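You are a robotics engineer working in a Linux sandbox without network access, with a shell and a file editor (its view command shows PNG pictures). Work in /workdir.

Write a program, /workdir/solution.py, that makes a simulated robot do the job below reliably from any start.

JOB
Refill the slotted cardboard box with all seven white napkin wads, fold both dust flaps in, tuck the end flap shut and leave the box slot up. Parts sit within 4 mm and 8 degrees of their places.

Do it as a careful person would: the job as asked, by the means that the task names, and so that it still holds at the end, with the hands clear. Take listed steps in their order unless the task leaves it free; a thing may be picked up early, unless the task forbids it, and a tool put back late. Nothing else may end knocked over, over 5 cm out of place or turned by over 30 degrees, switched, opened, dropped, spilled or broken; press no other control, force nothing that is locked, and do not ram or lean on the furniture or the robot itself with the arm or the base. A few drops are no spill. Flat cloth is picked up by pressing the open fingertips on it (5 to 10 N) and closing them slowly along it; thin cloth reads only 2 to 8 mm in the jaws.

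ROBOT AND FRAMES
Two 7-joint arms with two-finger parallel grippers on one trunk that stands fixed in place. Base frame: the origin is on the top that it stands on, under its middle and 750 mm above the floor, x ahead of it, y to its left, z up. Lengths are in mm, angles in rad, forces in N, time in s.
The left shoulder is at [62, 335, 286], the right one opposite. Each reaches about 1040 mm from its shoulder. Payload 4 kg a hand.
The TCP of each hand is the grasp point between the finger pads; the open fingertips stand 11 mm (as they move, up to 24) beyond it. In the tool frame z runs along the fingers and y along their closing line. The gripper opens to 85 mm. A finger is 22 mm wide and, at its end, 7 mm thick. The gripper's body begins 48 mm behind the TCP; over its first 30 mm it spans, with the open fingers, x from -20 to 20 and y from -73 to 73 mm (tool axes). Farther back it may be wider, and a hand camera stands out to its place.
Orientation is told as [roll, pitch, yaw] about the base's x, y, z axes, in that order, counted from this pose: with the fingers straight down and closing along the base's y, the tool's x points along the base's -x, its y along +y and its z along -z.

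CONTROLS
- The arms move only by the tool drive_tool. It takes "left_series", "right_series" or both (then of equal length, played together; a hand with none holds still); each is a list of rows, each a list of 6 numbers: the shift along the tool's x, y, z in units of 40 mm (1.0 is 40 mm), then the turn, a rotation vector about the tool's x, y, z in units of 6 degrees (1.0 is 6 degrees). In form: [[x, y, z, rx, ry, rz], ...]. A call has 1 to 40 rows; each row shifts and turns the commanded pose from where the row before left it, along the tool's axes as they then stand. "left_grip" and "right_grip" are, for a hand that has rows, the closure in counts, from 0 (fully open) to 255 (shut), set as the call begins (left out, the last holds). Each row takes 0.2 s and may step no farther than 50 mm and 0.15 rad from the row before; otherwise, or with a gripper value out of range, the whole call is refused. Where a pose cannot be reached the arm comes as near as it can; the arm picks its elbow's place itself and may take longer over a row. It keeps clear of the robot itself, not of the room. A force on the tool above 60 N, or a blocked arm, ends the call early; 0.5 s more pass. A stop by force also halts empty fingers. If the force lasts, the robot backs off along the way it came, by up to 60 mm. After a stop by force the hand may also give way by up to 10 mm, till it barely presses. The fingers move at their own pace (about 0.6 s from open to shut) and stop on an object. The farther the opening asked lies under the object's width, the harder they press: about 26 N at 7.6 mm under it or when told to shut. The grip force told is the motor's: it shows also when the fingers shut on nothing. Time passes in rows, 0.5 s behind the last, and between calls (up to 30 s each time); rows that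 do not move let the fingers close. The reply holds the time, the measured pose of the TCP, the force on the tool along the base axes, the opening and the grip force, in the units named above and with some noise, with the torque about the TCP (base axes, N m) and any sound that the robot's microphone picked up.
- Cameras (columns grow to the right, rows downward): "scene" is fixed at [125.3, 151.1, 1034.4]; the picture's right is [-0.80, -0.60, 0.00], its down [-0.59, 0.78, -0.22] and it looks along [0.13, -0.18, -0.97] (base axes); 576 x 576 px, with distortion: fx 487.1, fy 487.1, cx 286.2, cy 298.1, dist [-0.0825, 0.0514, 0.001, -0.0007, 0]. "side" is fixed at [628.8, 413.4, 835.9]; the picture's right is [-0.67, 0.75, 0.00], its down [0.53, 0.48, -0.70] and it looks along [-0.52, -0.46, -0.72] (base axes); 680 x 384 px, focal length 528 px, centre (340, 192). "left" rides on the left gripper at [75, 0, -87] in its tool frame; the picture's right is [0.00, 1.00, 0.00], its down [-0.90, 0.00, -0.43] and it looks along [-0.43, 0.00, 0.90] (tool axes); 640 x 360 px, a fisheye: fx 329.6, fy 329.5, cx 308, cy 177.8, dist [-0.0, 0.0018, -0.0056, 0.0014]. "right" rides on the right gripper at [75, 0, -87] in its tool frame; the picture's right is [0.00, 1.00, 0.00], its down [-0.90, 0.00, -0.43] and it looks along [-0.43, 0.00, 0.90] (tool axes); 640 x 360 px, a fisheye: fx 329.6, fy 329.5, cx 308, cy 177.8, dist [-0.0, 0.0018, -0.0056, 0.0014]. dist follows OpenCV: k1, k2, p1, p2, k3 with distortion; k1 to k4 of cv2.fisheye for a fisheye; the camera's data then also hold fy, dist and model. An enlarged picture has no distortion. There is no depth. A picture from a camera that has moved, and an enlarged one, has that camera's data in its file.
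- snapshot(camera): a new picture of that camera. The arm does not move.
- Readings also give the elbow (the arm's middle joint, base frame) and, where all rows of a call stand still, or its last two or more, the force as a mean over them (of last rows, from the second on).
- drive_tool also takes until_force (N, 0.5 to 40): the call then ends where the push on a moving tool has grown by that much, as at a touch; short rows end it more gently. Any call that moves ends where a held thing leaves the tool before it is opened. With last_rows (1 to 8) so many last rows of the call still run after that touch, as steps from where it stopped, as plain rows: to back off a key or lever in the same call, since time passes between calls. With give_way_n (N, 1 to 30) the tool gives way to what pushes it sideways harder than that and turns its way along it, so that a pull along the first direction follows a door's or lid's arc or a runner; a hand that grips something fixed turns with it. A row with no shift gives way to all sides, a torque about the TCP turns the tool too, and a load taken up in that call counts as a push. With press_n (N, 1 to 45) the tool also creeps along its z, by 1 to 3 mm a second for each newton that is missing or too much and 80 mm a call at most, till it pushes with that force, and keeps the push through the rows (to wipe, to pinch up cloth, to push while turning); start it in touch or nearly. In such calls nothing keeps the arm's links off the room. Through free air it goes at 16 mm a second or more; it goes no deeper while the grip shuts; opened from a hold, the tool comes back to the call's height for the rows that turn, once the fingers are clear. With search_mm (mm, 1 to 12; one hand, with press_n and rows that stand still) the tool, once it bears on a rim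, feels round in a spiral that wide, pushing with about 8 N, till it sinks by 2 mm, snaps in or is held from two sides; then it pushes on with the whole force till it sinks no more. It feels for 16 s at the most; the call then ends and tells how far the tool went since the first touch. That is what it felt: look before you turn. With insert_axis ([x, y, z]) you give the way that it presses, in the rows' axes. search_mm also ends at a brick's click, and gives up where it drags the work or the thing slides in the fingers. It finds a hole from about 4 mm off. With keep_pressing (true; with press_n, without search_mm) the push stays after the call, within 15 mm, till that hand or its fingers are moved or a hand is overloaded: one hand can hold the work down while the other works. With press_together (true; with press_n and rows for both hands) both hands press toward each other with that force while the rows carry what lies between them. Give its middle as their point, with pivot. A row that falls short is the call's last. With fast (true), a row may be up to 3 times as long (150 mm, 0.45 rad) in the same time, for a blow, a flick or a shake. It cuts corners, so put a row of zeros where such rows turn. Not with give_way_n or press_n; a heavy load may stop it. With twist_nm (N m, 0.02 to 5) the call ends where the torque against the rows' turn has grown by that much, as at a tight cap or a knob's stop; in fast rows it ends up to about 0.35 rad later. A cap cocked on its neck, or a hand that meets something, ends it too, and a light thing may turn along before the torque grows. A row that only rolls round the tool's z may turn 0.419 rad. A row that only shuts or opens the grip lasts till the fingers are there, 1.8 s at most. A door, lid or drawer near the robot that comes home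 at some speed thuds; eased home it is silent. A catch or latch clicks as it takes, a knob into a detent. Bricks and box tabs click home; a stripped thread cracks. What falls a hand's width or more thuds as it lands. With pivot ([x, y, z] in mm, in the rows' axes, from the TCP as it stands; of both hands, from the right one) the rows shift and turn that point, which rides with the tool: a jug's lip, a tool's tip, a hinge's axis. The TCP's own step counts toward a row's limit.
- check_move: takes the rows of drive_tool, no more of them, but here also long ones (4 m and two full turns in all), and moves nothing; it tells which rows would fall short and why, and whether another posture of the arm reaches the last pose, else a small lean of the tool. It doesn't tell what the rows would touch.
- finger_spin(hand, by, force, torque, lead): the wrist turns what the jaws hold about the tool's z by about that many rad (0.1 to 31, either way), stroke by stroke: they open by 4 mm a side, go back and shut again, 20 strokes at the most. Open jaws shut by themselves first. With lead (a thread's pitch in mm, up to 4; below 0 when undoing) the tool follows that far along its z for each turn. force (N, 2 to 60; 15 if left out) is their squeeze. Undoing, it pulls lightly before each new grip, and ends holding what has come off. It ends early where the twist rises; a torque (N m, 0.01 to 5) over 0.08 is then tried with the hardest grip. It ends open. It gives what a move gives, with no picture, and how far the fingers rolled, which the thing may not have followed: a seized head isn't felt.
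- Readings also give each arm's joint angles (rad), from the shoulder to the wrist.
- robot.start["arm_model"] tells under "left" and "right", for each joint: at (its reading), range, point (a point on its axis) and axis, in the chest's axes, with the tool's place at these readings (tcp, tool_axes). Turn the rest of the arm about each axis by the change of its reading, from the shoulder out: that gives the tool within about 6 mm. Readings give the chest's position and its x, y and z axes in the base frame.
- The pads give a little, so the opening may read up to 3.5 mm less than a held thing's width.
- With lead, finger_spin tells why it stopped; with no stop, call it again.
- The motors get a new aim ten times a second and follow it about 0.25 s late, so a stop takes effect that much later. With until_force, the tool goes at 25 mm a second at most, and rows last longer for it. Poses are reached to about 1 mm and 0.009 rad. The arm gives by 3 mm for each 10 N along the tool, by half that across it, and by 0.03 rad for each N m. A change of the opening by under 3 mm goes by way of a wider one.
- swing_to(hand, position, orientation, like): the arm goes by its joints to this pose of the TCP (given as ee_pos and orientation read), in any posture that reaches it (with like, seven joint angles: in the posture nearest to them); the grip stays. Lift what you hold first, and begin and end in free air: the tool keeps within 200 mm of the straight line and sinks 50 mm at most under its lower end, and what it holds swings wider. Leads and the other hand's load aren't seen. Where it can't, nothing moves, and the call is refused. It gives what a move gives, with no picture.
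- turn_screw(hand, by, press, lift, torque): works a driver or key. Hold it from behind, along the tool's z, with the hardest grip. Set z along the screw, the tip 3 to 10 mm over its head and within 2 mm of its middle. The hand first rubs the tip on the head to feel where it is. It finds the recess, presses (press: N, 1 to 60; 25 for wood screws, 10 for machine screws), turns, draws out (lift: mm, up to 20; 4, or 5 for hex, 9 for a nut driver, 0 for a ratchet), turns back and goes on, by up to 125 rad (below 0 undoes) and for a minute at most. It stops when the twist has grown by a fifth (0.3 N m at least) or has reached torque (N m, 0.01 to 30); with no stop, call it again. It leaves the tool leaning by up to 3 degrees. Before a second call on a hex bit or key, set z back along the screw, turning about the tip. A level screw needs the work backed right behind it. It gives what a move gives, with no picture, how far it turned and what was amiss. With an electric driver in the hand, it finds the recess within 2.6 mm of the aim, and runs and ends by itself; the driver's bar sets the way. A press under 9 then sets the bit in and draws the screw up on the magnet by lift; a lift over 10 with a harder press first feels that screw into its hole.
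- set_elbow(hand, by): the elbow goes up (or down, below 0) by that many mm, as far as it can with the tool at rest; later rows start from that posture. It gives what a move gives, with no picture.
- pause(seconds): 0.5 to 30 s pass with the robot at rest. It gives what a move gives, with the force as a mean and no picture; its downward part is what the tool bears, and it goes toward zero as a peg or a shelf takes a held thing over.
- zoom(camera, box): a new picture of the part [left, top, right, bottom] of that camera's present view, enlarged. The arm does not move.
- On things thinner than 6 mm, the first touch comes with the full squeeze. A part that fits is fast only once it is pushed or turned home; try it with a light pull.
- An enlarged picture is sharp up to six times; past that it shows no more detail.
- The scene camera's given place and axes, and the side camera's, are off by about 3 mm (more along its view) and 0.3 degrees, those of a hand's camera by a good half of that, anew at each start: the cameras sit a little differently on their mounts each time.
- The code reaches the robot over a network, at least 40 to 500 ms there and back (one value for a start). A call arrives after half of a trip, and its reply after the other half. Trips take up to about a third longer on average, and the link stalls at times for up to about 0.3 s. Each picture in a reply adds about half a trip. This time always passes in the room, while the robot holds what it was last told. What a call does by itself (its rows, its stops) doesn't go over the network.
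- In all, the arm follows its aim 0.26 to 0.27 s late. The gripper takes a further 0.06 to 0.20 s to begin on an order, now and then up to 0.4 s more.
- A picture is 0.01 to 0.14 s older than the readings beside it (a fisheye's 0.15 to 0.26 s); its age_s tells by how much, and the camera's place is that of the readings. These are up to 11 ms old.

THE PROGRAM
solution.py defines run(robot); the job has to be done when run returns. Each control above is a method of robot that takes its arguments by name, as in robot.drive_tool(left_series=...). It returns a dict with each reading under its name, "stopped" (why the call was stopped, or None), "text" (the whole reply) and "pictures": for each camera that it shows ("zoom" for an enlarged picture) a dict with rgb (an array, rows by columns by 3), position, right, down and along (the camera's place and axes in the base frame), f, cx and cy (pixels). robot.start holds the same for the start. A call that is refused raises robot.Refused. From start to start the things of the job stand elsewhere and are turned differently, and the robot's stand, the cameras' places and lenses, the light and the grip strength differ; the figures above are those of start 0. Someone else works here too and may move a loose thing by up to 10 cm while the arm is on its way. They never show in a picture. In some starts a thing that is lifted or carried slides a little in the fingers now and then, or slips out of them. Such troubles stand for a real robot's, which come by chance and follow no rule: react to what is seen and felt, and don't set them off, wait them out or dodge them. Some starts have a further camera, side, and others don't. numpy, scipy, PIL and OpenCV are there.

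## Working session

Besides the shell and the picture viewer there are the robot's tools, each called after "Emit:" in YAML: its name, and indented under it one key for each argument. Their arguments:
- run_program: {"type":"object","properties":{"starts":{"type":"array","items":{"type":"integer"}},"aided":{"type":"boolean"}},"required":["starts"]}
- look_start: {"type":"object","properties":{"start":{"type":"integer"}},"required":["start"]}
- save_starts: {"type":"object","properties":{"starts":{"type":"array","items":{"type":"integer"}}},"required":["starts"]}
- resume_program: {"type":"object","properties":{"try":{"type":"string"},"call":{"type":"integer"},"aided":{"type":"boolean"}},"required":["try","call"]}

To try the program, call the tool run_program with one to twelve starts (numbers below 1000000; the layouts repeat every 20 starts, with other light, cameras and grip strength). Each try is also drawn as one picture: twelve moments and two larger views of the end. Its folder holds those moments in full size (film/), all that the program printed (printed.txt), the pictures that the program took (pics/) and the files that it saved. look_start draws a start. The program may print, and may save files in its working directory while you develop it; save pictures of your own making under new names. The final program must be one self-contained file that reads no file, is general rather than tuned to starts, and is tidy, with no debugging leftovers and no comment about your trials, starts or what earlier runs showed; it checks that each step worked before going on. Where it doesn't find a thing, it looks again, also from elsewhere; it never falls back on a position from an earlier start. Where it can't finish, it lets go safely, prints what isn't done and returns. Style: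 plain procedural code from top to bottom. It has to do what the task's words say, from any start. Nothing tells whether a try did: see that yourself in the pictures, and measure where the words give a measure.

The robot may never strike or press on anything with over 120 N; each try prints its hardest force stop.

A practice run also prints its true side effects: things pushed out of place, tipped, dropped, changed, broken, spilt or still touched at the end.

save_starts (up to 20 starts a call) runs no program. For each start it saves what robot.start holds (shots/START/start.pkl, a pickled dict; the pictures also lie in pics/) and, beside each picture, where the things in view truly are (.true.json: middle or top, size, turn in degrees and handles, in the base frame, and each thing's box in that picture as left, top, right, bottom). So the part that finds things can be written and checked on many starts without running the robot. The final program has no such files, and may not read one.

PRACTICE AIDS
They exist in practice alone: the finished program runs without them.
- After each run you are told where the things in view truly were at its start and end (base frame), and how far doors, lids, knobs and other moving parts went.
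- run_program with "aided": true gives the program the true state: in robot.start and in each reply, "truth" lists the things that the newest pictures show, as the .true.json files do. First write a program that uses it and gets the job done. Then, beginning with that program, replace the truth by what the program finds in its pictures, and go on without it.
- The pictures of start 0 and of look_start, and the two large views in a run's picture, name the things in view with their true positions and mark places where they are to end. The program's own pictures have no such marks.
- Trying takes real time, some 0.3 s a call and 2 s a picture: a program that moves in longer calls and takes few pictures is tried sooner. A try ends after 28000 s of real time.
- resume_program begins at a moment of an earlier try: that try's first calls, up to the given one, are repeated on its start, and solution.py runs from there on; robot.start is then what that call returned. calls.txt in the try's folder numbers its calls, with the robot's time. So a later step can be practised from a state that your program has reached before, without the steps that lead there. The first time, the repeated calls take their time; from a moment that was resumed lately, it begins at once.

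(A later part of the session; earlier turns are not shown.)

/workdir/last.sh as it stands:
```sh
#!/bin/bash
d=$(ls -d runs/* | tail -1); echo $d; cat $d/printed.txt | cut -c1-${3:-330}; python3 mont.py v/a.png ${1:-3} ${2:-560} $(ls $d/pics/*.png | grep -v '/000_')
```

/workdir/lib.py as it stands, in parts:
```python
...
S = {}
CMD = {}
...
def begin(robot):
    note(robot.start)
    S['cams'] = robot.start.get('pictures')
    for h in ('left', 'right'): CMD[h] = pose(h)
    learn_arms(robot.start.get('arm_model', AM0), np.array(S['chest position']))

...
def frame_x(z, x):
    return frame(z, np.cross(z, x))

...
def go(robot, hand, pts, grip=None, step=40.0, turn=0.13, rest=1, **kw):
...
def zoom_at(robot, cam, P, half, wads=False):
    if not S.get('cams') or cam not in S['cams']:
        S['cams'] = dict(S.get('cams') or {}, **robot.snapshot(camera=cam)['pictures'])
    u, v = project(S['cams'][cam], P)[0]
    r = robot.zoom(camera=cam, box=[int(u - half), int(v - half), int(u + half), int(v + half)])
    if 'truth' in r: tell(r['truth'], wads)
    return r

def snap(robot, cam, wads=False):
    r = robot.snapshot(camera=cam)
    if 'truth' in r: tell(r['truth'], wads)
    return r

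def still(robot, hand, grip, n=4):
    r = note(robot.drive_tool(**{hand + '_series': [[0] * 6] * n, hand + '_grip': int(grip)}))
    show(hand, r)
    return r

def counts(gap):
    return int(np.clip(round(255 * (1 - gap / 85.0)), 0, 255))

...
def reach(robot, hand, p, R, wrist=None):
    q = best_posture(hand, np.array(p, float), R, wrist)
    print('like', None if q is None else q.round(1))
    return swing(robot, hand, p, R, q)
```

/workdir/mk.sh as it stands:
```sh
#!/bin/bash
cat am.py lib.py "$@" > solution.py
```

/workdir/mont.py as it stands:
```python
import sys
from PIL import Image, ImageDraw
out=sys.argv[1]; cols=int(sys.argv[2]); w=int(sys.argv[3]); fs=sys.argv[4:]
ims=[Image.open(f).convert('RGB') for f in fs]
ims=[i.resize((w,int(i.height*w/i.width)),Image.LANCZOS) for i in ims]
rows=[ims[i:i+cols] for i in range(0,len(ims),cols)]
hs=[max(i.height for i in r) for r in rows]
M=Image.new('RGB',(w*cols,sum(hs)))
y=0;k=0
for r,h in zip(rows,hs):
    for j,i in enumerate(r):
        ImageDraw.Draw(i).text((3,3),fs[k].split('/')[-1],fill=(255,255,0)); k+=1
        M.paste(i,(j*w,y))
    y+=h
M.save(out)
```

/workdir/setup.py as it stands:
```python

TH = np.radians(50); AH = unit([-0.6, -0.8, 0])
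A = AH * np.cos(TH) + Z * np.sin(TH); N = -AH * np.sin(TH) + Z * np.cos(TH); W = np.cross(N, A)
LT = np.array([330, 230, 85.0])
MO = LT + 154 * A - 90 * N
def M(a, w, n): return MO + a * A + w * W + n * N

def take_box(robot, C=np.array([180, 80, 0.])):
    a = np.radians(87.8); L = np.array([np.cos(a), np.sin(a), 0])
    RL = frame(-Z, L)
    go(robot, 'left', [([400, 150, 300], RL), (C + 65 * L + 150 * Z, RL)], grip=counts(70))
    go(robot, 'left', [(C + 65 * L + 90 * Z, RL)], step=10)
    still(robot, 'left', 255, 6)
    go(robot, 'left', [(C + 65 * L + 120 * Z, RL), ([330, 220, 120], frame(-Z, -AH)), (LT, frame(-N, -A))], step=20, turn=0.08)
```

```bash
cd /workdir; ./last.sh 4 480
```

```text
runs/005_start1
l t=3.3 [184.1 145.8 148.1] err [ 1.6  0.8 -1.9] 0.002 F [-0.1, 0.2, 0.2] gap 70.4 0.0 q [0.6, 0.1, -0.4, 2.4, 0.1, 0.7, 2.1]  
l t=5.5 [182.2 144.7  89.4] err [-0.3 -0.3 -0.6] 0.001 F [-0.4, 0.5, 0.4] gap 70.4 0.1 q [0.7, 0.3, -0.3, 2.5, 0.3, 0.4, 1.9]  
l t=7.8 [182.1 145.1  89.3]  F [-0.5, 0.5, 0.7] gap 47.9 27.1 q [0.7, 0.3, -0.3, 2.5, 0.3, 0.4, 1.9]  
l t=13.3 [331.  230.7  85.6] err [1.  0.7 0.6] 0.004 F [0.3, -0.6, -0.9] gap 47.9 26.9 q [-0.9, 1.5, -1.4, 1.9, 0.7, 1.2, 3.1]  
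r t=15.1 [ 467.3 -505.7  336. ]  F [-0.2, -0.3, 1.0] gap 0.0 22.0 q [0.1, 0.4, 0.8, 1.4, -0.3, 1.5, -2.5]  
like [ 0.6  0.5 -0.9  1.2  0.4  1.6 -0.5]
r t=21.9 [302.8  94.  336. ] err [-0.2 -0.   0.3] 0.003 F [0.0, 0.2, 0.3] gap 0.0 21.3 q [0.6, 0.6, -0.8, 1.2, 0.4, 1.6, -0.4]  
   TRUTH ([284.0, 167.0, 105.0], 53.0, 50) {'box e': 62.1, 'front': 110.5, 'rear ': 110.5, 'tuck ': 45.0}
r t=24.3 [332.2  75.6 284.4] err [-0.5  0.4 -1.4] 0.004 F [-0.6, -0.3, 0.0] gap 0.0 21.6   
r t=26.6 [322.1  60.8 220.9] err [ 0.1 -0.2 -0.4] 0.004 F [-0.3, 0.0, 0.5] gap 0.0 22.2   
r t=29.4 [295.2  79.7 220.5] err [-0.4 -1.1 -0.8] 0.004 F [0.3, 0.4, 0.5] gap 0.0 22.1   
   TRUTH ([284.0, 167.0, 105.0], 53.0, 50) {'box e': 75.0, 'front': 64.5, 'rear ': 86.2, 'tuck ': 45.0}
r t=31.8 [283.3  94.6 216.7] err [-1.   0.5 -0. ] 0.004 F [0.1, -0.1, 0.9] gap 0.0 21.6   
   TRUTH ([284.0, 167.0, 105.0], 53.0, 50) {'box e': 75.0, 'front': 23.3, 'rear ': 86.2, 'tuck ': 45.0}
r t=33.7 [281.4 102.  207.9] err [-0.8 -1.  -1.9] 0.004 F [0.5, 0.2, -0.4] gap 0.0 21.9   heard: thud
   TRUTH ([284.0, 167.0, 105.0], 53.0, 50) {'box e': 75.0, 'front': -0.5, 'rear ': 86.1, 'tuck ': 45.0}
r t=35.5 [284.1 104.8 204.8] err [-0.4 -1.2 -0.4] 0.004 F [-0.5, -0.6, 0.0] gap 0.0 21.6   
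   TRUTH ([284.0, 167.0, 105.0], 53.0, 50) {'box e': 75.0, 'front': -14.1, 'rear ': 86.0, 'tuck ': 44.9}
r t=37.3 [288.4 106.8 200.8] err [-0.  -1.1  0.2] 0.004 F [0.0, 0.0, 1.1] gap 0.0 22.0   
   TRUTH ([284.0, 167.0, 105.0], 53.0, 50) {'box e': 75.0, 'front': -30.0, 'rear ': 85.9, 'tuck ': 44.9}
r t=40.9 [256.4 132.6 286.8] err [-0.3  0.4  1. ] 0.004 F [-0.6, -1.0, -0.2] gap 0.0 22.0   heard: thud
   TRUTH ([284.0, 167.0, 105.0], 53.0, 50) {'box e': 75.0, 'front': 34.6, 'rear ': 85.8, 'tuck ': 44.9}
r t=43.6 [181.4 191.4 285.5] err [ 0.7  2.2 -0.3] 0.004 F [-0.9, -0.1, 0.7] gap 0.0 21.3   
r t=46.0 [169.7 174.9 220.8] err [-0.3 -0.1 -0.5] 0.004 F [0.2, -0.2, -0.4] gap 0.0 21.7   
r t=48.8 [197.  156.2 223.1] err [0.6 1.  1.8] 0.004 F [0.0, 0.3, 0.2] gap 0.0 21.4   
   TRUTH ([284.0, 167.0, 105.0], 53.0, 50) {'box e': 73.9, 'front': 35.1, 'rear ': 67.9, 'tuck ': 44.9}
r t=51.1 [213.1 149.4 216.3] err [ 0.8  1.3 -0.4] 0.004 F [0.2, 0.1, -0.1] gap 0.0 21.7   
   TRUTH ([284.0, 167.0, 105.0], 53.0, 50) {'box e': 64.5, 'front': 35.1, 'rear ': 23.7, 'tuck ': 44.9}
r t=53.1 [221.2 148.5 209.6] err [-0.2 -0.1 -0.2] 0.004 F [0.4, 0.6, -0.7] gap 0.0 21.8   
   TRUTH ([284.0, 167.0, 105.0], 53.0, 50) {'box e': 64.5, 'front': 35.0, 'rear ': 2.2, 'tuck ': 44.9}
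r t=54.9 [223.5 152.6 205.4] err [-0.2  1.   0.2] 0.004 F [-0.4, -0.7, 0.6] gap 0.0 21.7   heard: thud
   TRUTH ([284.0, 167.0, 105.0], 53.0, 50) {'box e': 64.5, 'front': 35.0, 'rear ': -16.8, 'tuck ': 44.9}
r t=56.6 [223.7 156.  201.1] err [-0.7  0.1  0.5] 0.004 F [0.2, -0.3, 0.2] gap 0.0 22.0   
   TRUTH ([284.0, 167.0, 105.0], 53.0, 50) {'box e': 64.4, 'front': 34.9, 'rear ': -33.8, 'tuck ': 44.9}
r t=60.2 [256.8 133.9 286.9] err [0.1 1.7 1.1] 0.004 F [0.6, -0.2, 0.6] gap 0.0 21.7   heard: thud
   TRUTH ([284.0, 167.0, 105.0], 53.0, 50) {'box e': 64.4, 'front': 34.8, 'rear ': 34.6, 'tuck ': 44.9}
   TRUTH ([284.0, 167.0, 105.0], 53.0, 50) {'box e': 64.4, 'front': 34.7, 'rear ': 34.7, 'tuck ': 44.9}
   TRUTH ([284.0, 167.0, 105.0], 53.0, 50) {'box e': 64.4, 'front': 34.7, 'rear ': 34.7, 'tuck ': 44.9}
```

View /workdir/v/a.png

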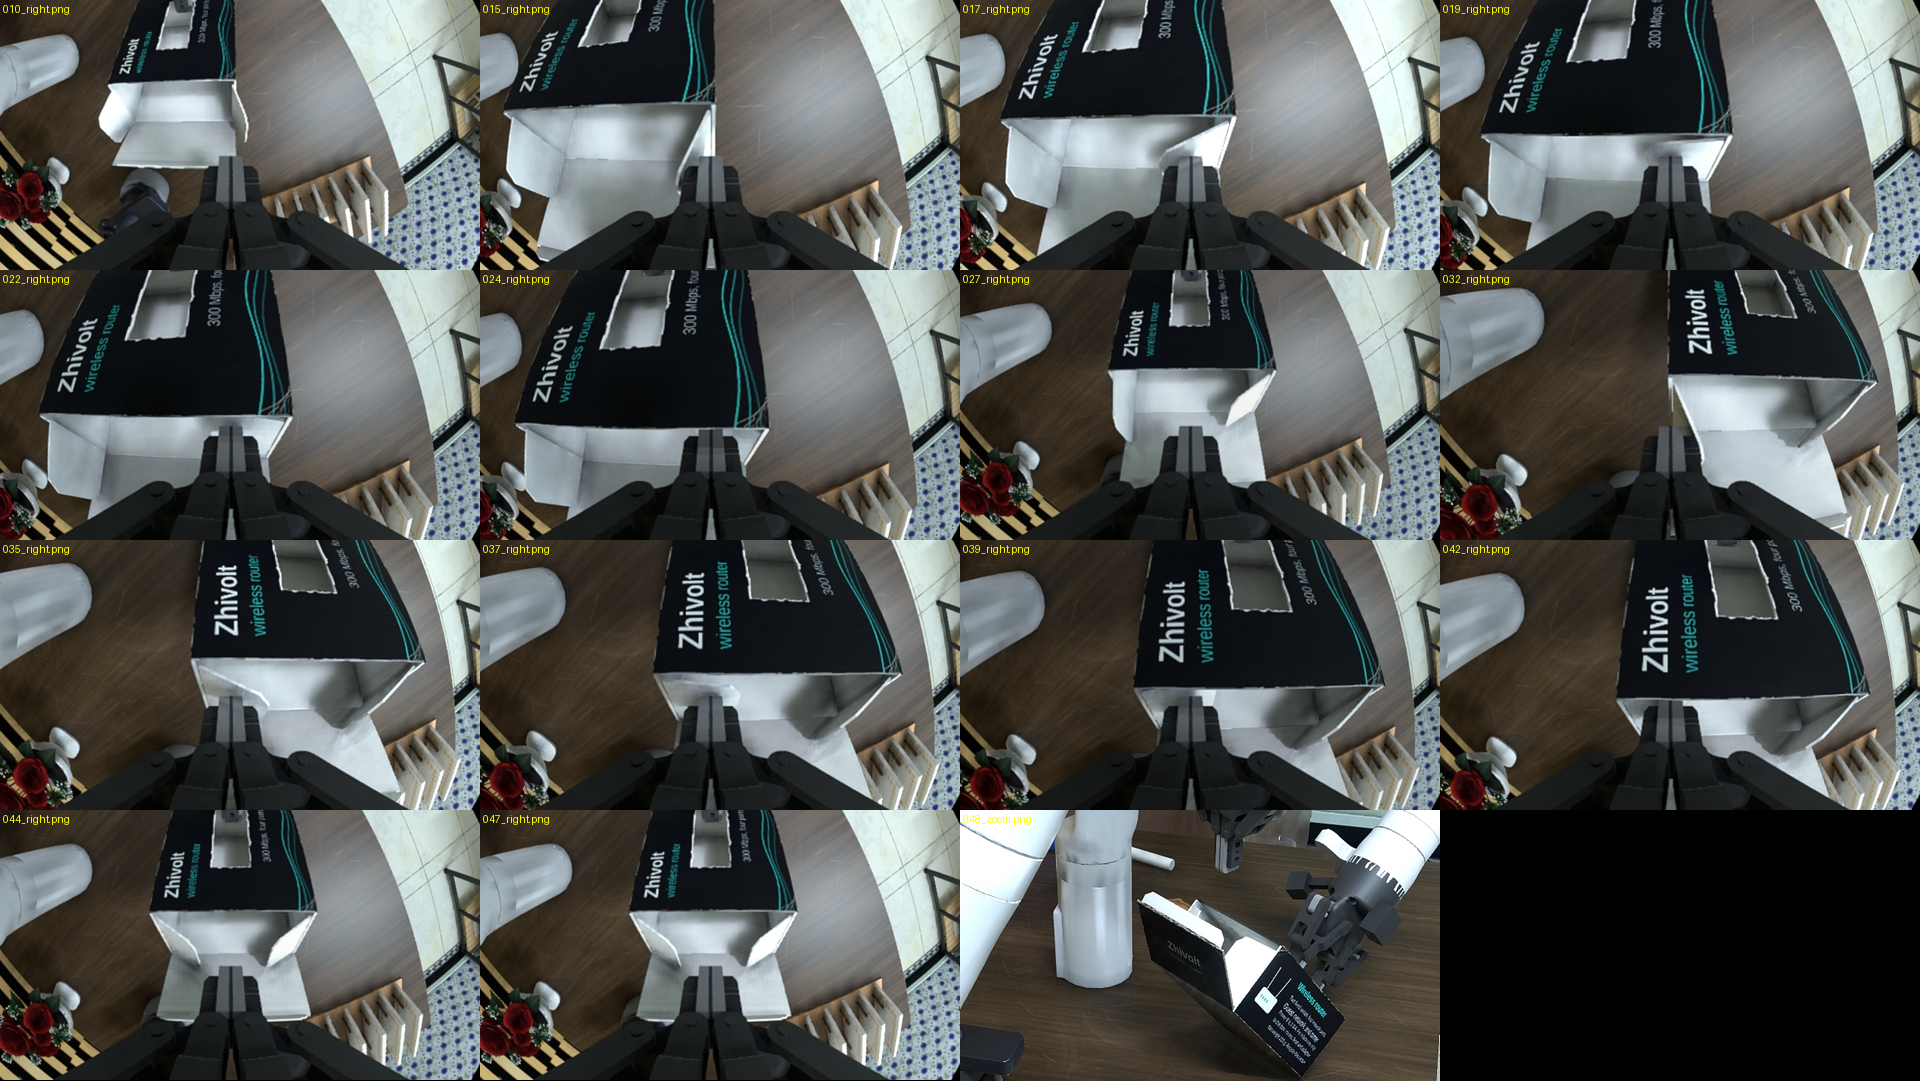

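```bash
cd /workdir; cat >> lib.py <<'E'

import builtins
def print(*a):
    with open('log.txt', 'a') as f: builtins.print(*a, file=f)
E
cat > last.sh <<'E'
#!/bin/bash
d=$(ls -d runs/* | tail -1); echo $d; cat $(find $d -name log.txt) | cut -c1-${3:-300}; python3 mont.py v/a.png ${1:-3} ${2:-560} $(ls $d/pics/*.png | grep -v '/000_')
E
cat > e4.py <<'E'

def tip(R, a, w, n, d=24): return (M(a, w, n) - d * R[:, 2], R)
def fold(al): return np.array([75*np.sin(np.radians(al)), 2+75*np.cos(np.radians(al))])
def run(robot):
    begin(robot); S['showq']=1
    f=np.radians(50)
    RR=frame_x(-A*np.sin(f)-N*np.cos(f),W)
    still(robot,'right',counts(14),1)
    a,n=fold(64.4)
    zd=np.array([-np.sin(f),-np.cos(f)]); yd=np.array([-np.cos(f),np.sin(f)])
    def at(al,d,off=5):
        a,n=fold(al)+d*zd+off*yd
        return tip(RR,a,0,n)
    go(robot,'right',[tip(CMD['right'][1],110,0,110)])
    reach(robot,'right',*at(64,-50))
    snap(robot,'right')
    S['showq']=0
    for d in (-5,2,8,15):
        go(robot,'right',[at(64,d)],step=4)
        snap(robot,'right')
    zoom_at(robot,'side',M(40,0,40),40)
    go(robot,'right',[at(64,-25)],step=3)
    snap(robot,'right')
    go(robot,'right',[at(64,6)],step=3)
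    for al in (50,35,25,18,12,8,4,0):
        go(robot,'right',[at(al,6)],step=2)
        snap(robot,'right')
    zoom_at(robot,'side',M(40,0,40),40)
    go(robot,'right',[at(0,-40)],step=3)
    snap(robot,'right')
E
./mk.sh setup.py e4.py
```

```text
(no output)
```

Emit:
resume_program:
  try: "005_start1"
  call: 38
  aided: true

```text
start 1: the program ran to its end; ended at 124 s after 36 calls; force stops 0; side effects: napkin box is still touched; napkin box lid is still touched; napkin box tuck is still touched; picture: runs/006_start1/film.png
truly, at the start (base frame, mm): slotted cardboard box middle [180.0, 80.0, 41.0], turned 88.0 degrees; white napkin wad middle [402.0, -305.0, 61.0], turned 77.0 degrees; white napkin wad middle [361.0, -296.0, 61.0], turned 77.0 degrees; white napkin wad middle [320.0, -286.0, 61.0], turned 77.0 degrees; white napkin wad middle [279.0, -277.0, 61.0], turned 77.0 degrees; white napkin wad middle [238.0, -267.0, 61.0], turned 77.0 degrees; white napkin wad middle [197.0, -257.0, 61.0], turned 77.0 degrees; white napkin wad middle [156.0, -248.0, 61.0], turned 77.0 degrees; front dust flap middle [243.0, -28.0, 39.0], turned to 111.0 degrees (shut 0.0, open 120.0); wooden peg rack middle [279.0, -277.0, 28.0], turned 77.0 degrees; tuck tab middle [174.0, -79.0, 46.0], turned to 45.0 degrees (shut 0.0, open 80.0)
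truly, at the end (base frame, mm): slotted cardboard box middle [288.0, 173.0, 118.0], turned 53.0 degrees; white napkin wad middle [402.0, -305.0, 61.0], turned 77.0 degrees; white napkin wad middle [361.0, -296.0, 61.0], turned 77.0 degrees; white napkin wad middle [320.0, -286.0, 61.0], turned 77.0 degrees; white napkin wad middle [279.0, -277.0, 61.0], turned 77.0 degrees; white napkin wad middle [238.0, -267.0, 61.0], turned 77.0 degrees; white napkin wad middle [197.0, -257.0, 61.0], turned 77.0 degrees; white napkin wad middle [156.0, -248.0, 61.0], turned 77.0 degrees; tuck tab middle [269.0, 147.0, 243.0], turned to 80.0 degrees (shut 0.0, open 80.0); box end flap middle [253.0, 126.0, 208.0], turned to 24.8 degrees (shut 0.0, open 90.0); rear dust flap middle [224.0, 160.0, 194.0], turned to 8.6 degrees (shut 0.0, open 120.0); front dust flap middle [295.0, 108.0, 195.0], turned to 8.6 degrees (shut 0.0, open 120.0); artificial rose bunch middle [-156.0, 195.0, 129.0], turned 90.0 degrees
truly, parts that move: front dust flap turns from 0 (shut) to 120 (open) degrees: 111 at the start, -30.3 to 111 on the way, 8.6 at the end; tuck tab turns from 0 (shut) to 80 (open) degrees: 45 at the start, 44.9 to 80 on the way, 80 at the end; rear dust flap turns from 0 (shut) to 120 (open) degrees: 111.1 at the start, -33.8 to 111.1 on the way, 8.6 at the end; box end flap turns from 0 (shut) to 90 (open) degrees: 61.4 at the start, 3.9 to 75 on the way, 24.8 at the end
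```

```bash
cd /workdir; ./last.sh 4 480
```

```text
runs/006_start1
r t=73.3 [256.7 133.9 286.4]  F [-0.1, -0.8, 0.5] gap 14.1 0.0 q [0.7, 0.6, -0.8, 1.3, 0.4, 1.4, -0.6]  
r t=74.7 [238.4 105.9 322.9] err [ 1.  -0.5 -1.2] 0.000 F [0.2, 0.8, 0.1] gap 14.1 0.0 q [0.7, 0.5, -0.8, 1.3, 0.4, 1.5, -0.6]  
like [ 0.6  0.5 -1.   1.5  0.4  1.4 -2.2]
r t=80.4 [222.8  86.3 293.2] err [ 0.5 -0.1  0. ] 0.005 F [0.2, -0.7, 0.4] gap 14.1 0.0 q [0.6, 0.5, -0.9, 1.5, 0.4, 1.4, -2.2]  
   TRUTH ([284.0, 167.0, 105.0], 53.0, 50) {'box e': 64.4, 'front': 34.7, 'rear ': 34.7, 'tuck ': 44.9}
r t=84.2 [223.3  86.7 246.9] err [ 1.   0.3 -1.3] 0.005 F [-0.3, -0.3, 0.3] gap 14.1 0.2   
   TRUTH ([284.0, 167.0, 105.0], 53.0, 50) {'box e': 64.4, 'front': 34.7, 'rear ': 34.7, 'tuck ': 44.9}
r t=85.9 [222.7  86.4 238.8] err [ 0.4  0.  -2.4] 0.006 F [-0.2, 0.4, 0.4] gap 14.1 0.0   
   TRUTH ([284.0, 167.0, 105.0], 53.0, 50) {'box e': 64.3, 'front': 34.7, 'rear ': 34.7, 'tuck ': 44.9}
r t=87.7 [222.5  86.4 233.9] err [ 0.2  0.  -1.3] 0.006 F [0.5, -0.8, -0.3] gap 14.1 0.0   
   TRUTH ([284.0, 167.0, 105.0], 53.0, 50) {'box e': 64.3, 'front': 34.7, 'rear ': 34.7, 'tuck ': 44.9}
r t=89.4 [222.4  86.1 227. ] err [ 0.1 -0.3 -1.2] 0.006 F [-0.1, 0.3, 0.4] gap 14.1 0.1   
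   TRUTH ([284.0, 167.0, 105.0], 53.0, 50) {'box e': 64.3, 'front': 34.7, 'rear ': 34.7, 'tuck ': 44.9}
   TRUTH ([284.0, 167.0, 105.0], 53.0, 50) {'box e': 64.3, 'front': 34.7, 'rear ': 34.7, 'tuck ': 44.9}
r t=94.4 [222.8  86.5 269.3] err [0.5 0.1 1.1] 0.005 F [0.1, 0.8, -0.3] gap 14.1 0.1   
   TRUTH ([284.0, 167.0, 105.0], 53.0, 50) {'box e': 64.3, 'front': 34.7, 'rear ': 34.7, 'tuck ': 44.9}
r t=98.0 [222.9  86.2 238.2] err [ 0.6 -0.2  1. ] 0.006 F [0.3, 0.2, 0.2] gap 14.1 0.1   
r t=100.9 [231.4  98.5 240.8] err [-1.8 -2.4  1.4] 0.008 F [-3.7, -6.2, 3.4] gap 15.0 3.7   
   TRUTH ([287.0, 170.0, 105.0], 53.0, 52) {'box e': 59.1, 'front': 28.8, 'rear ': 28.8, 'tuck ': 44.9}
r t=104.3 [243.8 116.2 236. ] err [-1.  -0.2 -0.8] 0.004 F [0.1, -0.2, 0.8] gap 14.4 1.3   
   TRUTH ([284.0, 168.0, 106.0], 53.0, 51) {'box e': 37.1, 'front': 13.0, 'rear ': 13.0, 'tuck ': 64.8}
r t=107.0 [252.2 126.3 232.4] err [0.  0.1 0. ] 0.006 F [-0.8, 0.0, 0.0] gap 15.7 3.9   
   TRUTH ([285.0, 168.0, 106.0], 53.0, 51) {'box e': 25.9, 'front': 8.9, 'rear ': 8.9, 'tuck ': 80.0}
r t=109.4 [256.6 132.3 227.5] err [-0.4 -0.4 -0.5] 0.008 F [-2.7, -2.3, 2.0] gap 17.9 8.9   
   TRUTH ([285.0, 168.0, 105.0], 53.0, 51) {'box e': 19.4, 'front': 6.9, 'rear ': 6.9, 'tuck ': 80.0}
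r t=111.5 [259.2 135.6 223.7] err [-1.7 -2.2  0.2] 0.018 F [-1.7, -4.0, 4.9] gap 19.0 13.0   
   TRUTH ([285.0, 169.0, 103.0], 53.0, 50) {'box e': 15.7, 'front': 5.9, 'rear ': 5.9, 'tuck ': 80.0}
r t=113.5 [261.2 138.7 221.7] err [-2.1 -2.3  1.6] 0.017 F [-2.3, -4.8, 5.2] gap 19.8 17.0   
   TRUTH ([286.0, 169.0, 103.0], 53.0, 50) {'box e': 12.7, 'front': 5.0, 'rear ': 5.0, 'tuck ': 80.0}
r t=116.0 [264.3 142.6 219.9] err [-1.2 -1.4  3.4] 0.007 F [-3.5, -4.8, 6.7] gap 20.7 16.7   
   TRUTH ([286.0, 170.0, 103.0], 53.0, 51) {'box e': 9.0, 'front': 4.0, 'rear ': 4.0, 'tuck ': 80.0}
r t=118.0 [266.1 145.3 214.4] err [-1.5 -1.5  1.8] 0.021 F [-2.6, -3.5, 6.5] gap 21.5 19.1   
   TRUTH ([285.0, 169.0, 102.0], 53.0, 50) {'box e': 4.0, 'front': 2.7, 'rear ': 2.7, 'tuck ': 80.0}
   TRUTH ([285.0, 169.0, 102.0], 53.0, 50) {'box e': 3.9, 'front': 2.7, 'rear ': 2.7, 'tuck ': 80.0}
r t=123.0 [267.4 145.5 256.2] err [-0.2 -1.3 -2.4] 0.007 F [-2.1, -1.6, -2.0] gap 16.1 4.6   
   TRUTH ([288.0, 173.0, 118.0], 53.0, 59) {'box e': 24.8, 'front': 8.6, 'rear ': 8.6, 'tuck ': 80.0}
```

View /workdir/v/a.png

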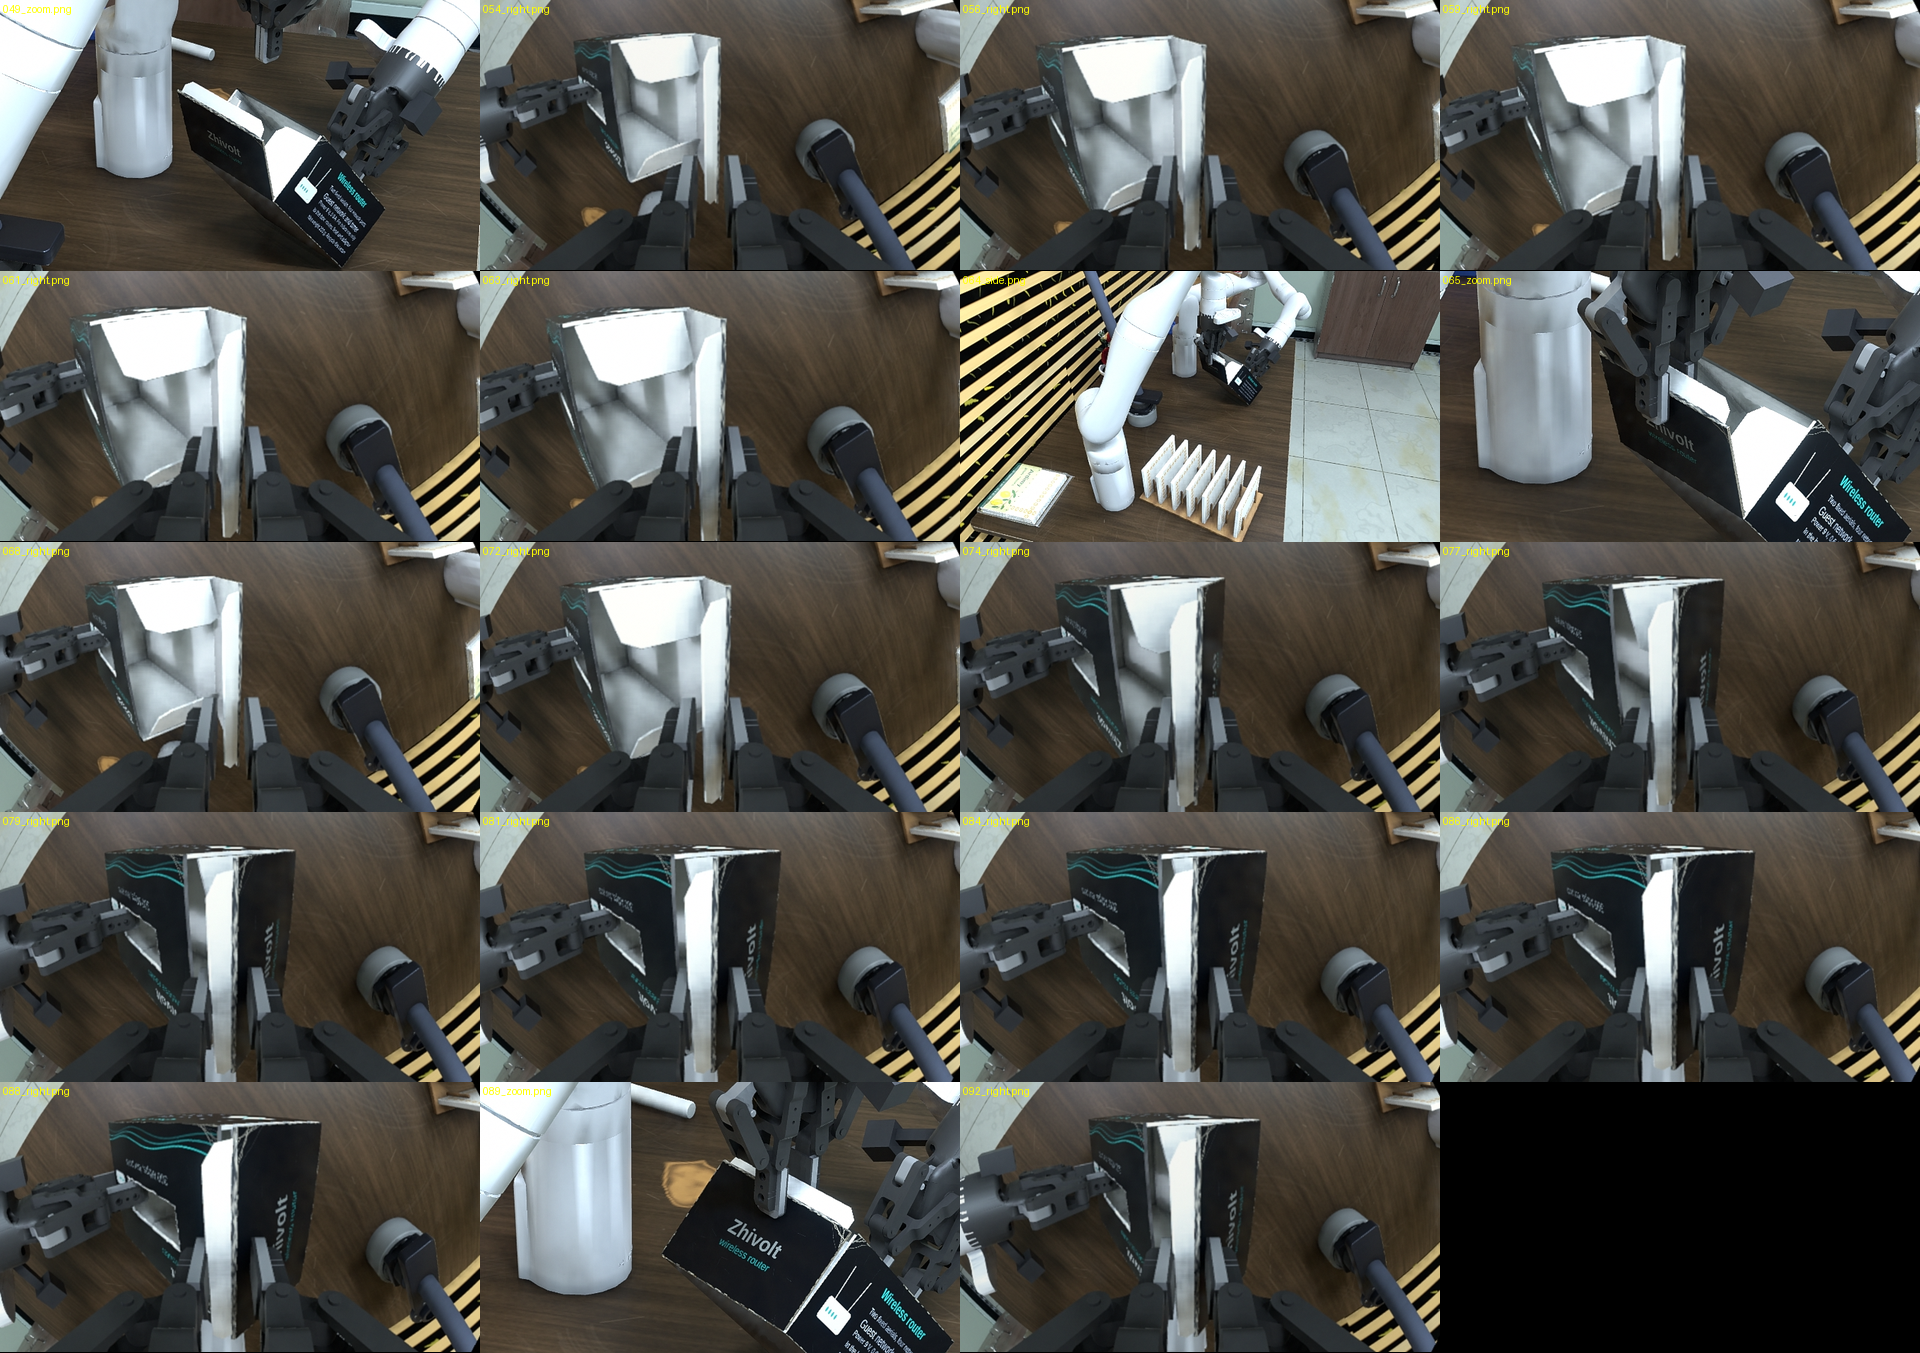

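```bash
cd /workdir; cat > e5.py <<'E'

def ahead(gap): return -4.0 + 0 * gap + 15 + 13.2 * np.sqrt(max(0, 1 - (gap / 85.0) ** 2)) if False else 11 + 57.5*(np.sqrt(1-((gap/2-6)/57.5)**2)-np.sqrt(1-(36.5/57.5)**2))
def tip(R, a, w, n, gap=0): return (M(a, w, n) - ahead(gap) * R[:, 2], R)
def run(robot):
    begin(robot)
    RR=CMD['right'][1]
    go(robot,'right',[tip(RR,45,0,95,80)],grip=counts(80))
    go(robot,'right',[tip(RR,15,0,58,80)],step=6)
    for a in (8,4):
        go(robot,'right',[tip(RR,a,0,58,80)],step=2)
        snap(robot,'right')
    robot.pause(seconds=2); snap(robot,'right')
    go(robot,'right',[tip(RR,15,0,66,80)],step=2)
    go(robot,'right',[tip(RR,45,0,120,80),tip(RR,110,0,130,80)],step=10)
    snap(robot,'right')
    f=np.radians(10); G=36
    RR=frame_x(-A*np.cos(f)-N*np.sin(f),W)
    up=N*np.cos(f)-A*np.sin(f)
    def f2(a,n,g=G):   # inner tip edge of the upper finger
        return (M(a,0,n)-up*g/2-ahead(g)*RR[:,2],RR)
    S['showq']=1
    reach(robot,'right',*f2(100,80,60))
    still(robot,'right',counts(60),2)
    S['showq']=0
    snap(robot,'right')
    for a,n in [(60,88),(45,92),(30,100),(18,105),(8,105)]:
        go(robot,'right',[f2(a,n,60)],step=3)
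        snap(robot,'right')
E
./mk.sh setup.py e5.py
```

```text
(no output)
```

Emit:
resume_program:
  try: "005_start1"
  call: 38
  aided: true

```text
start 1: the program ran to its end; ended at 114 s after 24 calls; force stops 0; side effects: napkin box is still touched; picture: runs/007_start1/film.png
truly, at the start (base frame, mm): slotted cardboard box middle [180.0, 80.0, 41.0], turned 88.0 degrees; white napkin wad middle [402.0, -305.0, 61.0], turned 77.0 degrees; white napkin wad middle [361.0, -296.0, 61.0], turned 77.0 degrees; white napkin wad middle [320.0, -286.0, 61.0], turned 77.0 degrees; white napkin wad middle [279.0, -277.0, 61.0], turned 77.0 degrees; white napkin wad middle [238.0, -267.0, 61.0], turned 77.0 degrees; white napkin wad middle [197.0, -257.0, 61.0], turned 77.0 degrees; white napkin wad middle [156.0, -248.0, 61.0], turned 77.0 degrees; front dust flap middle [243.0, -28.0, 39.0], turned to 111.0 degrees (shut 0.0, open 120.0); wooden peg rack middle [279.0, -277.0, 28.0], turned 77.0 degrees; tuck tab middle [174.0, -79.0, 46.0], turned to 45.0 degrees (shut 0.0, open 80.0)
truly, at the end (base frame, mm): slotted cardboard box middle [284.0, 167.0, 105.0], turned 53.0 degrees; white napkin wad middle [402.0, -305.0, 61.0], turned 77.0 degrees; white napkin wad middle [361.0, -296.0, 61.0], turned 77.0 degrees; white napkin wad middle [320.0, -286.0, 61.0], turned 77.0 degrees; white napkin wad middle [279.0, -277.0, 61.0], turned 77.0 degrees; white napkin wad middle [238.0, -267.0, 61.0], turned 77.0 degrees; white napkin wad middle [197.0, -257.0, 61.0], turned 77.0 degrees; white napkin wad middle [156.0, -248.0, 61.0], turned 77.0 degrees; tuck tab middle [258.0, 132.0, 218.0], turned to 44.8 degrees (shut 0.0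, open 80.0); box end flap middle [243.0, 112.0, 184.0], turned to 22.2 degrees (shut 0.0, open 90.0); rear dust flap middle [214.0, 146.0, 173.0], turned to 7.8 degrees (shut 0.0, open 120.0); front dust flap middle [284.0, 94.0, 173.0], turned to 7.8 degrees (shut 0.0, open 120.0); artificial rose bunch middle [-156.0, 195.0, 129.0], turned 90.0 degrees
truly, parts that move: front dust flap turns from 0 (shut) to 120 (open) degrees: 111 at the start, -9.5 to 111 on the way, 7.8 at the end; tuck tab turns from 0 (shut) to 80 (open) degrees: 45 at the start, 44.8 to 45 on the way, 44.8 at the end; box end flap turns from 0 (shut) to 90 (open) degrees: 64.4 at the start, 22.2 to 64.4 on the way, 22.2 at the end; rear dust flap turns from 0 (shut) to 120 (open) degrees: 34.7 at the start, -9.8 to 34.7 on the way, 7.8 at the end
```

```bash
cd /workdir; ./last.sh 4 400
```

```text
runs/007_start1
r t=73.3 [255.6 129.5 254.5] err [ 0.  -1.2  0.9] 0.000 F [-0.5, 0.5, 0.7] gap 80.1 0.0   
r t=75.9 [250.6 123.4 208. ] err [ 0.5 -0.   1.2] 0.002 F [0.9, 0.5, -0.1] gap 80.1 0.2   
r t=77.7 [253.9 127.1 201.7] err [1.1 0.1 0.2] 0.000 F [-0.9, -0.8, -0.2] gap 80.1 0.1   
   TRUTH ([284.0, 167.0, 105.0], 53.0, 50) {'box e': 44.4, 'front': 4.9, 'rear ': 4.8, 'tuck ': 44.9}
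r t=79.5 [255.1 128.9 197.8] err [ 0.7 -0.2 -0.6] 0.002 F [-0.4, -0.1, 0.6] gap 80.1 0.2   heard: thud, thud
   TRUTH ([284.0, 167.0, 105.0], 53.0, 50) {'box e': 44.3, 'front': -9.5, 'rear ': -9.7, 'tuck ': 44.9}
   TRUTH ([284.0, 167.0, 105.0], 53.0, 50) {'box e': 44.1, 'front': -9.3, 'rear ': -9.5, 'tuck ': 44.9}
r t=85.3 [254.4 126.8 212.5] err [ 0.6 -1.6  0.5] 0.002 F [0.0, 0.5, 0.4] gap 80.1 0.2   heard: thud, thud
r t=89.1 [246.9 116.1 325.8] err [ 0.3 -2.6 -0.1] 0.000 F [0.4, 0.5, 0.6] gap 80.1 0.1   
   TRUTH ([284.0, 167.0, 105.0], 53.0, 50) {'box e': 44.1, 'front': 16.3, 'rear ': 16.3, 'tuck ': 44.9}
like [ 0.1  0.6 -1.8  2.1 -2.  -1.1  0.1]
r t=98.3 [206.7  64.9 274.4] err [ 0.5 -0.  -0. ] 0.003 F [-0.2, -0.4, 0.0] gap 80.1 0.2 q [0.2, 0.5, -1.7, 2.1, -2.0, -1.1, 0.1]  
r t=99.6 [206.6  65.  274.3]  F [0.3, 0.2, 0.2] gap 59.3 0.0 q [0.2, 0.5, -1.7, 2.1, -2.0, -1.1, 0.1]  
   TRUTH ([284.0, 167.0, 105.0], 53.0, 50) {'box e': 44.1, 'front': 16.3, 'rear ': 16.3, 'tuck ': 44.9}
r t=103.8 [225.2  90.  249.5] err [-0.1 -0.4  0.6] 0.003 F [-0.9, -0.2, 0.6] gap 59.8 0.0   
   TRUTH ([284.0, 167.0, 105.0], 53.0, 50) {'box e': 44.1, 'front': 16.3, 'rear ': 16.3, 'tuck ': 44.8}
r t=106.4 [232.2 101.3 240.7] err [-0.7  0.7  0.7] 0.003 F [0.3, -0.4, 0.4] gap 59.8 0.1   
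   TRUTH ([284.0, 167.0, 105.0], 53.0, 50) {'box e': 44.1, 'front': 16.3, 'rear ': 16.3, 'tuck ': 44.8}
r t=109.0 [242.8 113.4 233.8] err [0.4 0.2 0.1] 0.004 F [0.3, 0.4, -0.5] gap 59.6 0.0   
   TRUTH ([284.0, 167.0, 105.0], 53.0, 50) {'box e': 44.1, 'front': 16.3, 'rear ': 16.3, 'tuck ': 44.8}
r t=111.3 [249.7 123.2 227.9] err [0.4 0.8 0.2] 0.004 F [-0.6, 0.5, 0.9] gap 59.6 0.0   
   TRUTH ([284.0, 167.0, 105.0], 53.0, 50) {'box e': 32.2, 'front': 11.1, 'rear ': 11.1, 'tuck ': 44.8}
r t=113.5 [252.8 127.4 219.3] err [-0.4 -0.2 -0.7] 0.004 F [-0.3, -1.1, -0.2] gap 60.1 0.0   
   TRUTH ([284.0, 167.0, 105.0], 53.0, 50) {'box e': 22.2, 'front': 7.8, 'rear ': 7.8, 'tuck ': 44.8}
```

View /workdir/v/a.png

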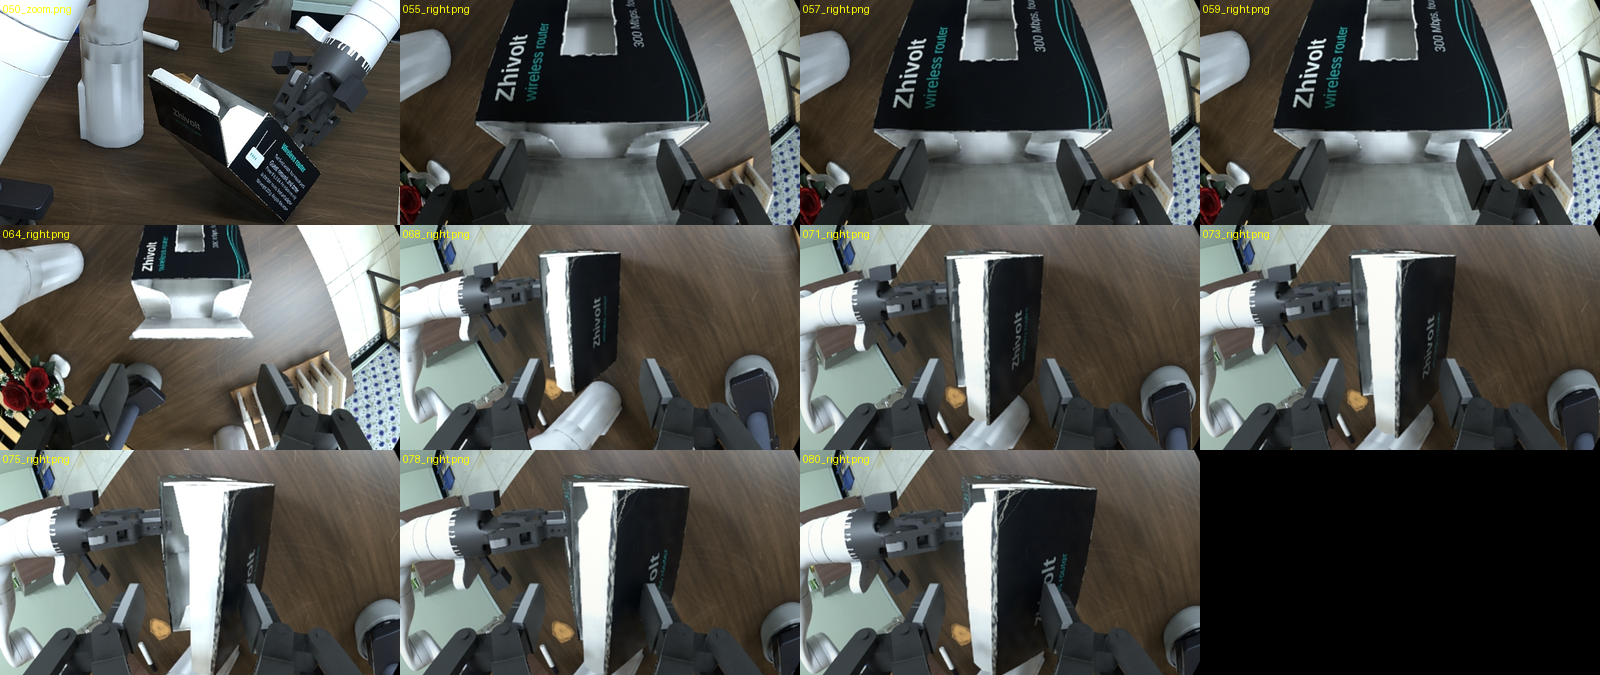

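```bash
cd /workdir; cat runs/007_start1/calls.txt | sed -n '8,14p'; cat > e6.py <<'E'

def ahead(gap): return 11 + 57.5*(np.sqrt(1-((gap/2-6)/57.5)**2)-np.sqrt(1-(36.5/57.5)**2))
def run(robot):
    global MO
    begin(robot)
    MO=MO+2.1*N+0.4*A
    f=np.radians(22); G=12
    RR=frame_x(-A*np.cos(f)-N*np.sin(f),W)
    up=N*np.cos(f)-A*np.sin(f)
    def f2(an,back=0):   # inner tip edge of the upper finger
        return (M(an[0],0,an[1])-up*G/2-(ahead(G)+back)*RR[:,2],RR)
    def on(al,be,slack=0):
        al=np.radians(al); t=G*np.cos(np.pi/2-f-al)-1-slack; r=77.5+t*np.tan(np.radians(be))
        return np.array([0,2])+r*np.array([np.sin(al),np.cos(al)])+t*np.array([-np.cos(al),np.sin(al)])
    S['showq']=1
    still(robot,'right',counts(G),2)
    reach(robot,'right',*f2(on(44,0,3),40))
    S['showq']=0
    snap(robot,'right')
    for p in [f2(on(44,0,3),8),f2(on(44,0,3),0),f2(on(40,-10)),f2(on(32,-20)),f2(on(24,-20)),f2(on(17,-20)),f2(on(13,-20)),f2(on(10,-20)),f2(on(8,-20))]:
        go(robot,'right',[p],step=2)
        snap(robot,'right')
    a,n=on(8,-20)
    go(robot,'right',[f2((a,n+4)),f2((a-1,n+7.5))],step=1.5)
    snap(robot,'right')
    go(robot,'right',[f2((a-12,n+7.5))],step=1,until_force=4)
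    snap(robot,'right')
    go(robot,'right',[f2((a,n+7.5),40)],step=5)
    snap(robot,'right')
    zoom_at(robot,'side',M(10,0,40),40)
E
./mk.sh setup.py e6.py
```

```text
8 24.3 s drive_tool
9 26.6 s drive_tool
10 29.4 s drive_tool
11 29.7 s snapshot
12 31.8 s drive_tool
13 32.0 s snapshot
14 33.7 s drive_tool
```

```bash
cd /workdir; sed -n '46,52p' runs/007_start1/calls.txt
```

```text
46 82.8 s snapshot
47 85.3 s drive_tool
48 89.1 s drive_tool
49 89.4 s snapshot
50 98.3 s swing_to
51 99.6 s drive_tool
52 99.9 s snapshot
```

Emit:
resume_program:
  try: "007_start1"
  call: 49
  aided: true

```text
start 1: the program ran to its end; ended at 132 s after 29 calls; force stops 0; side effects: napkin box is still touched; picture: runs/008_start1/film.png
truly, at the start (base frame, mm): slotted cardboard box middle [180.0, 80.0, 41.0], turned 88.0 degrees; white napkin wad middle [402.0, -305.0, 61.0], turned 77.0 degrees; white napkin wad middle [361.0, -296.0, 61.0], turned 77.0 degrees; white napkin wad middle [320.0, -286.0, 61.0], turned 77.0 degrees; white napkin wad middle [279.0, -277.0, 61.0], turned 77.0 degrees; white napkin wad middle [238.0, -267.0, 61.0], turned 77.0 degrees; white napkin wad middle [197.0, -257.0, 61.0], turned 77.0 degrees; white napkin wad middle [156.0, -248.0, 61.0], turned 77.0 degrees; front dust flap middle [243.0, -28.0, 39.0], turned to 111.0 degrees (shut 0.0, open 120.0); wooden peg rack middle [279.0, -277.0, 28.0], turned 77.0 degrees; tuck tab middle [174.0, -79.0, 46.0], turned to 45.0 degrees (shut 0.0, open 80.0)
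truly, at the end (base frame, mm): slotted cardboard box middle [286.0, 169.0, 105.0], turned 53.0 degrees; white napkin wad middle [402.0, -305.0, 61.0], turned 77.0 degrees; white napkin wad middle [361.0, -296.0, 61.0], turned 77.0 degrees; white napkin wad middle [320.0, -286.0, 61.0], turned 77.0 degrees; white napkin wad middle [279.0, -277.0, 61.0], turned 77.0 degrees; white napkin wad middle [238.0, -267.0, 61.0], turned 77.0 degrees; white napkin wad middle [197.0, -257.0, 61.0], turned 77.0 degrees; white napkin wad middle [156.0, -248.0, 61.0], turned 77.0 degrees; tuck tab middle [269.0, 147.0, 207.0], turned to 43.1 degrees (shut 0.0, open 80.0); box end flap middle [250.0, 121.0, 180.0], turned to 9.3 degrees (shut 0.0, open 90.0); front dust flap middle [287.0, 98.0, 173.0], turned to 4.1 degrees (shut 0.0, open 120.0); artificial rose bunch middle [-156.0, 195.0, 129.0], turned 90.0 degrees
truly, parts that move: front dust flap turns from 0 (shut) to 120 (open) degrees: 111 at the start, -9.5 to 111 on the way, 4.1 at the end; tuck tab turns from 0 (shut) to 80 (open) degrees: 45 at the start, -2.9 to 45 on the way, 43.1 at the end; box end flap turns from 0 (shut) to 90 (open) degrees: 64.4 at the start, 9.3 to 64.4 on the way, 9.3 at the end; rear dust flap turns from 0 (shut) to 120 (open) degrees: 34.7 at the start, -9.8 to 34.7 on the way, 4.1 at the end
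```

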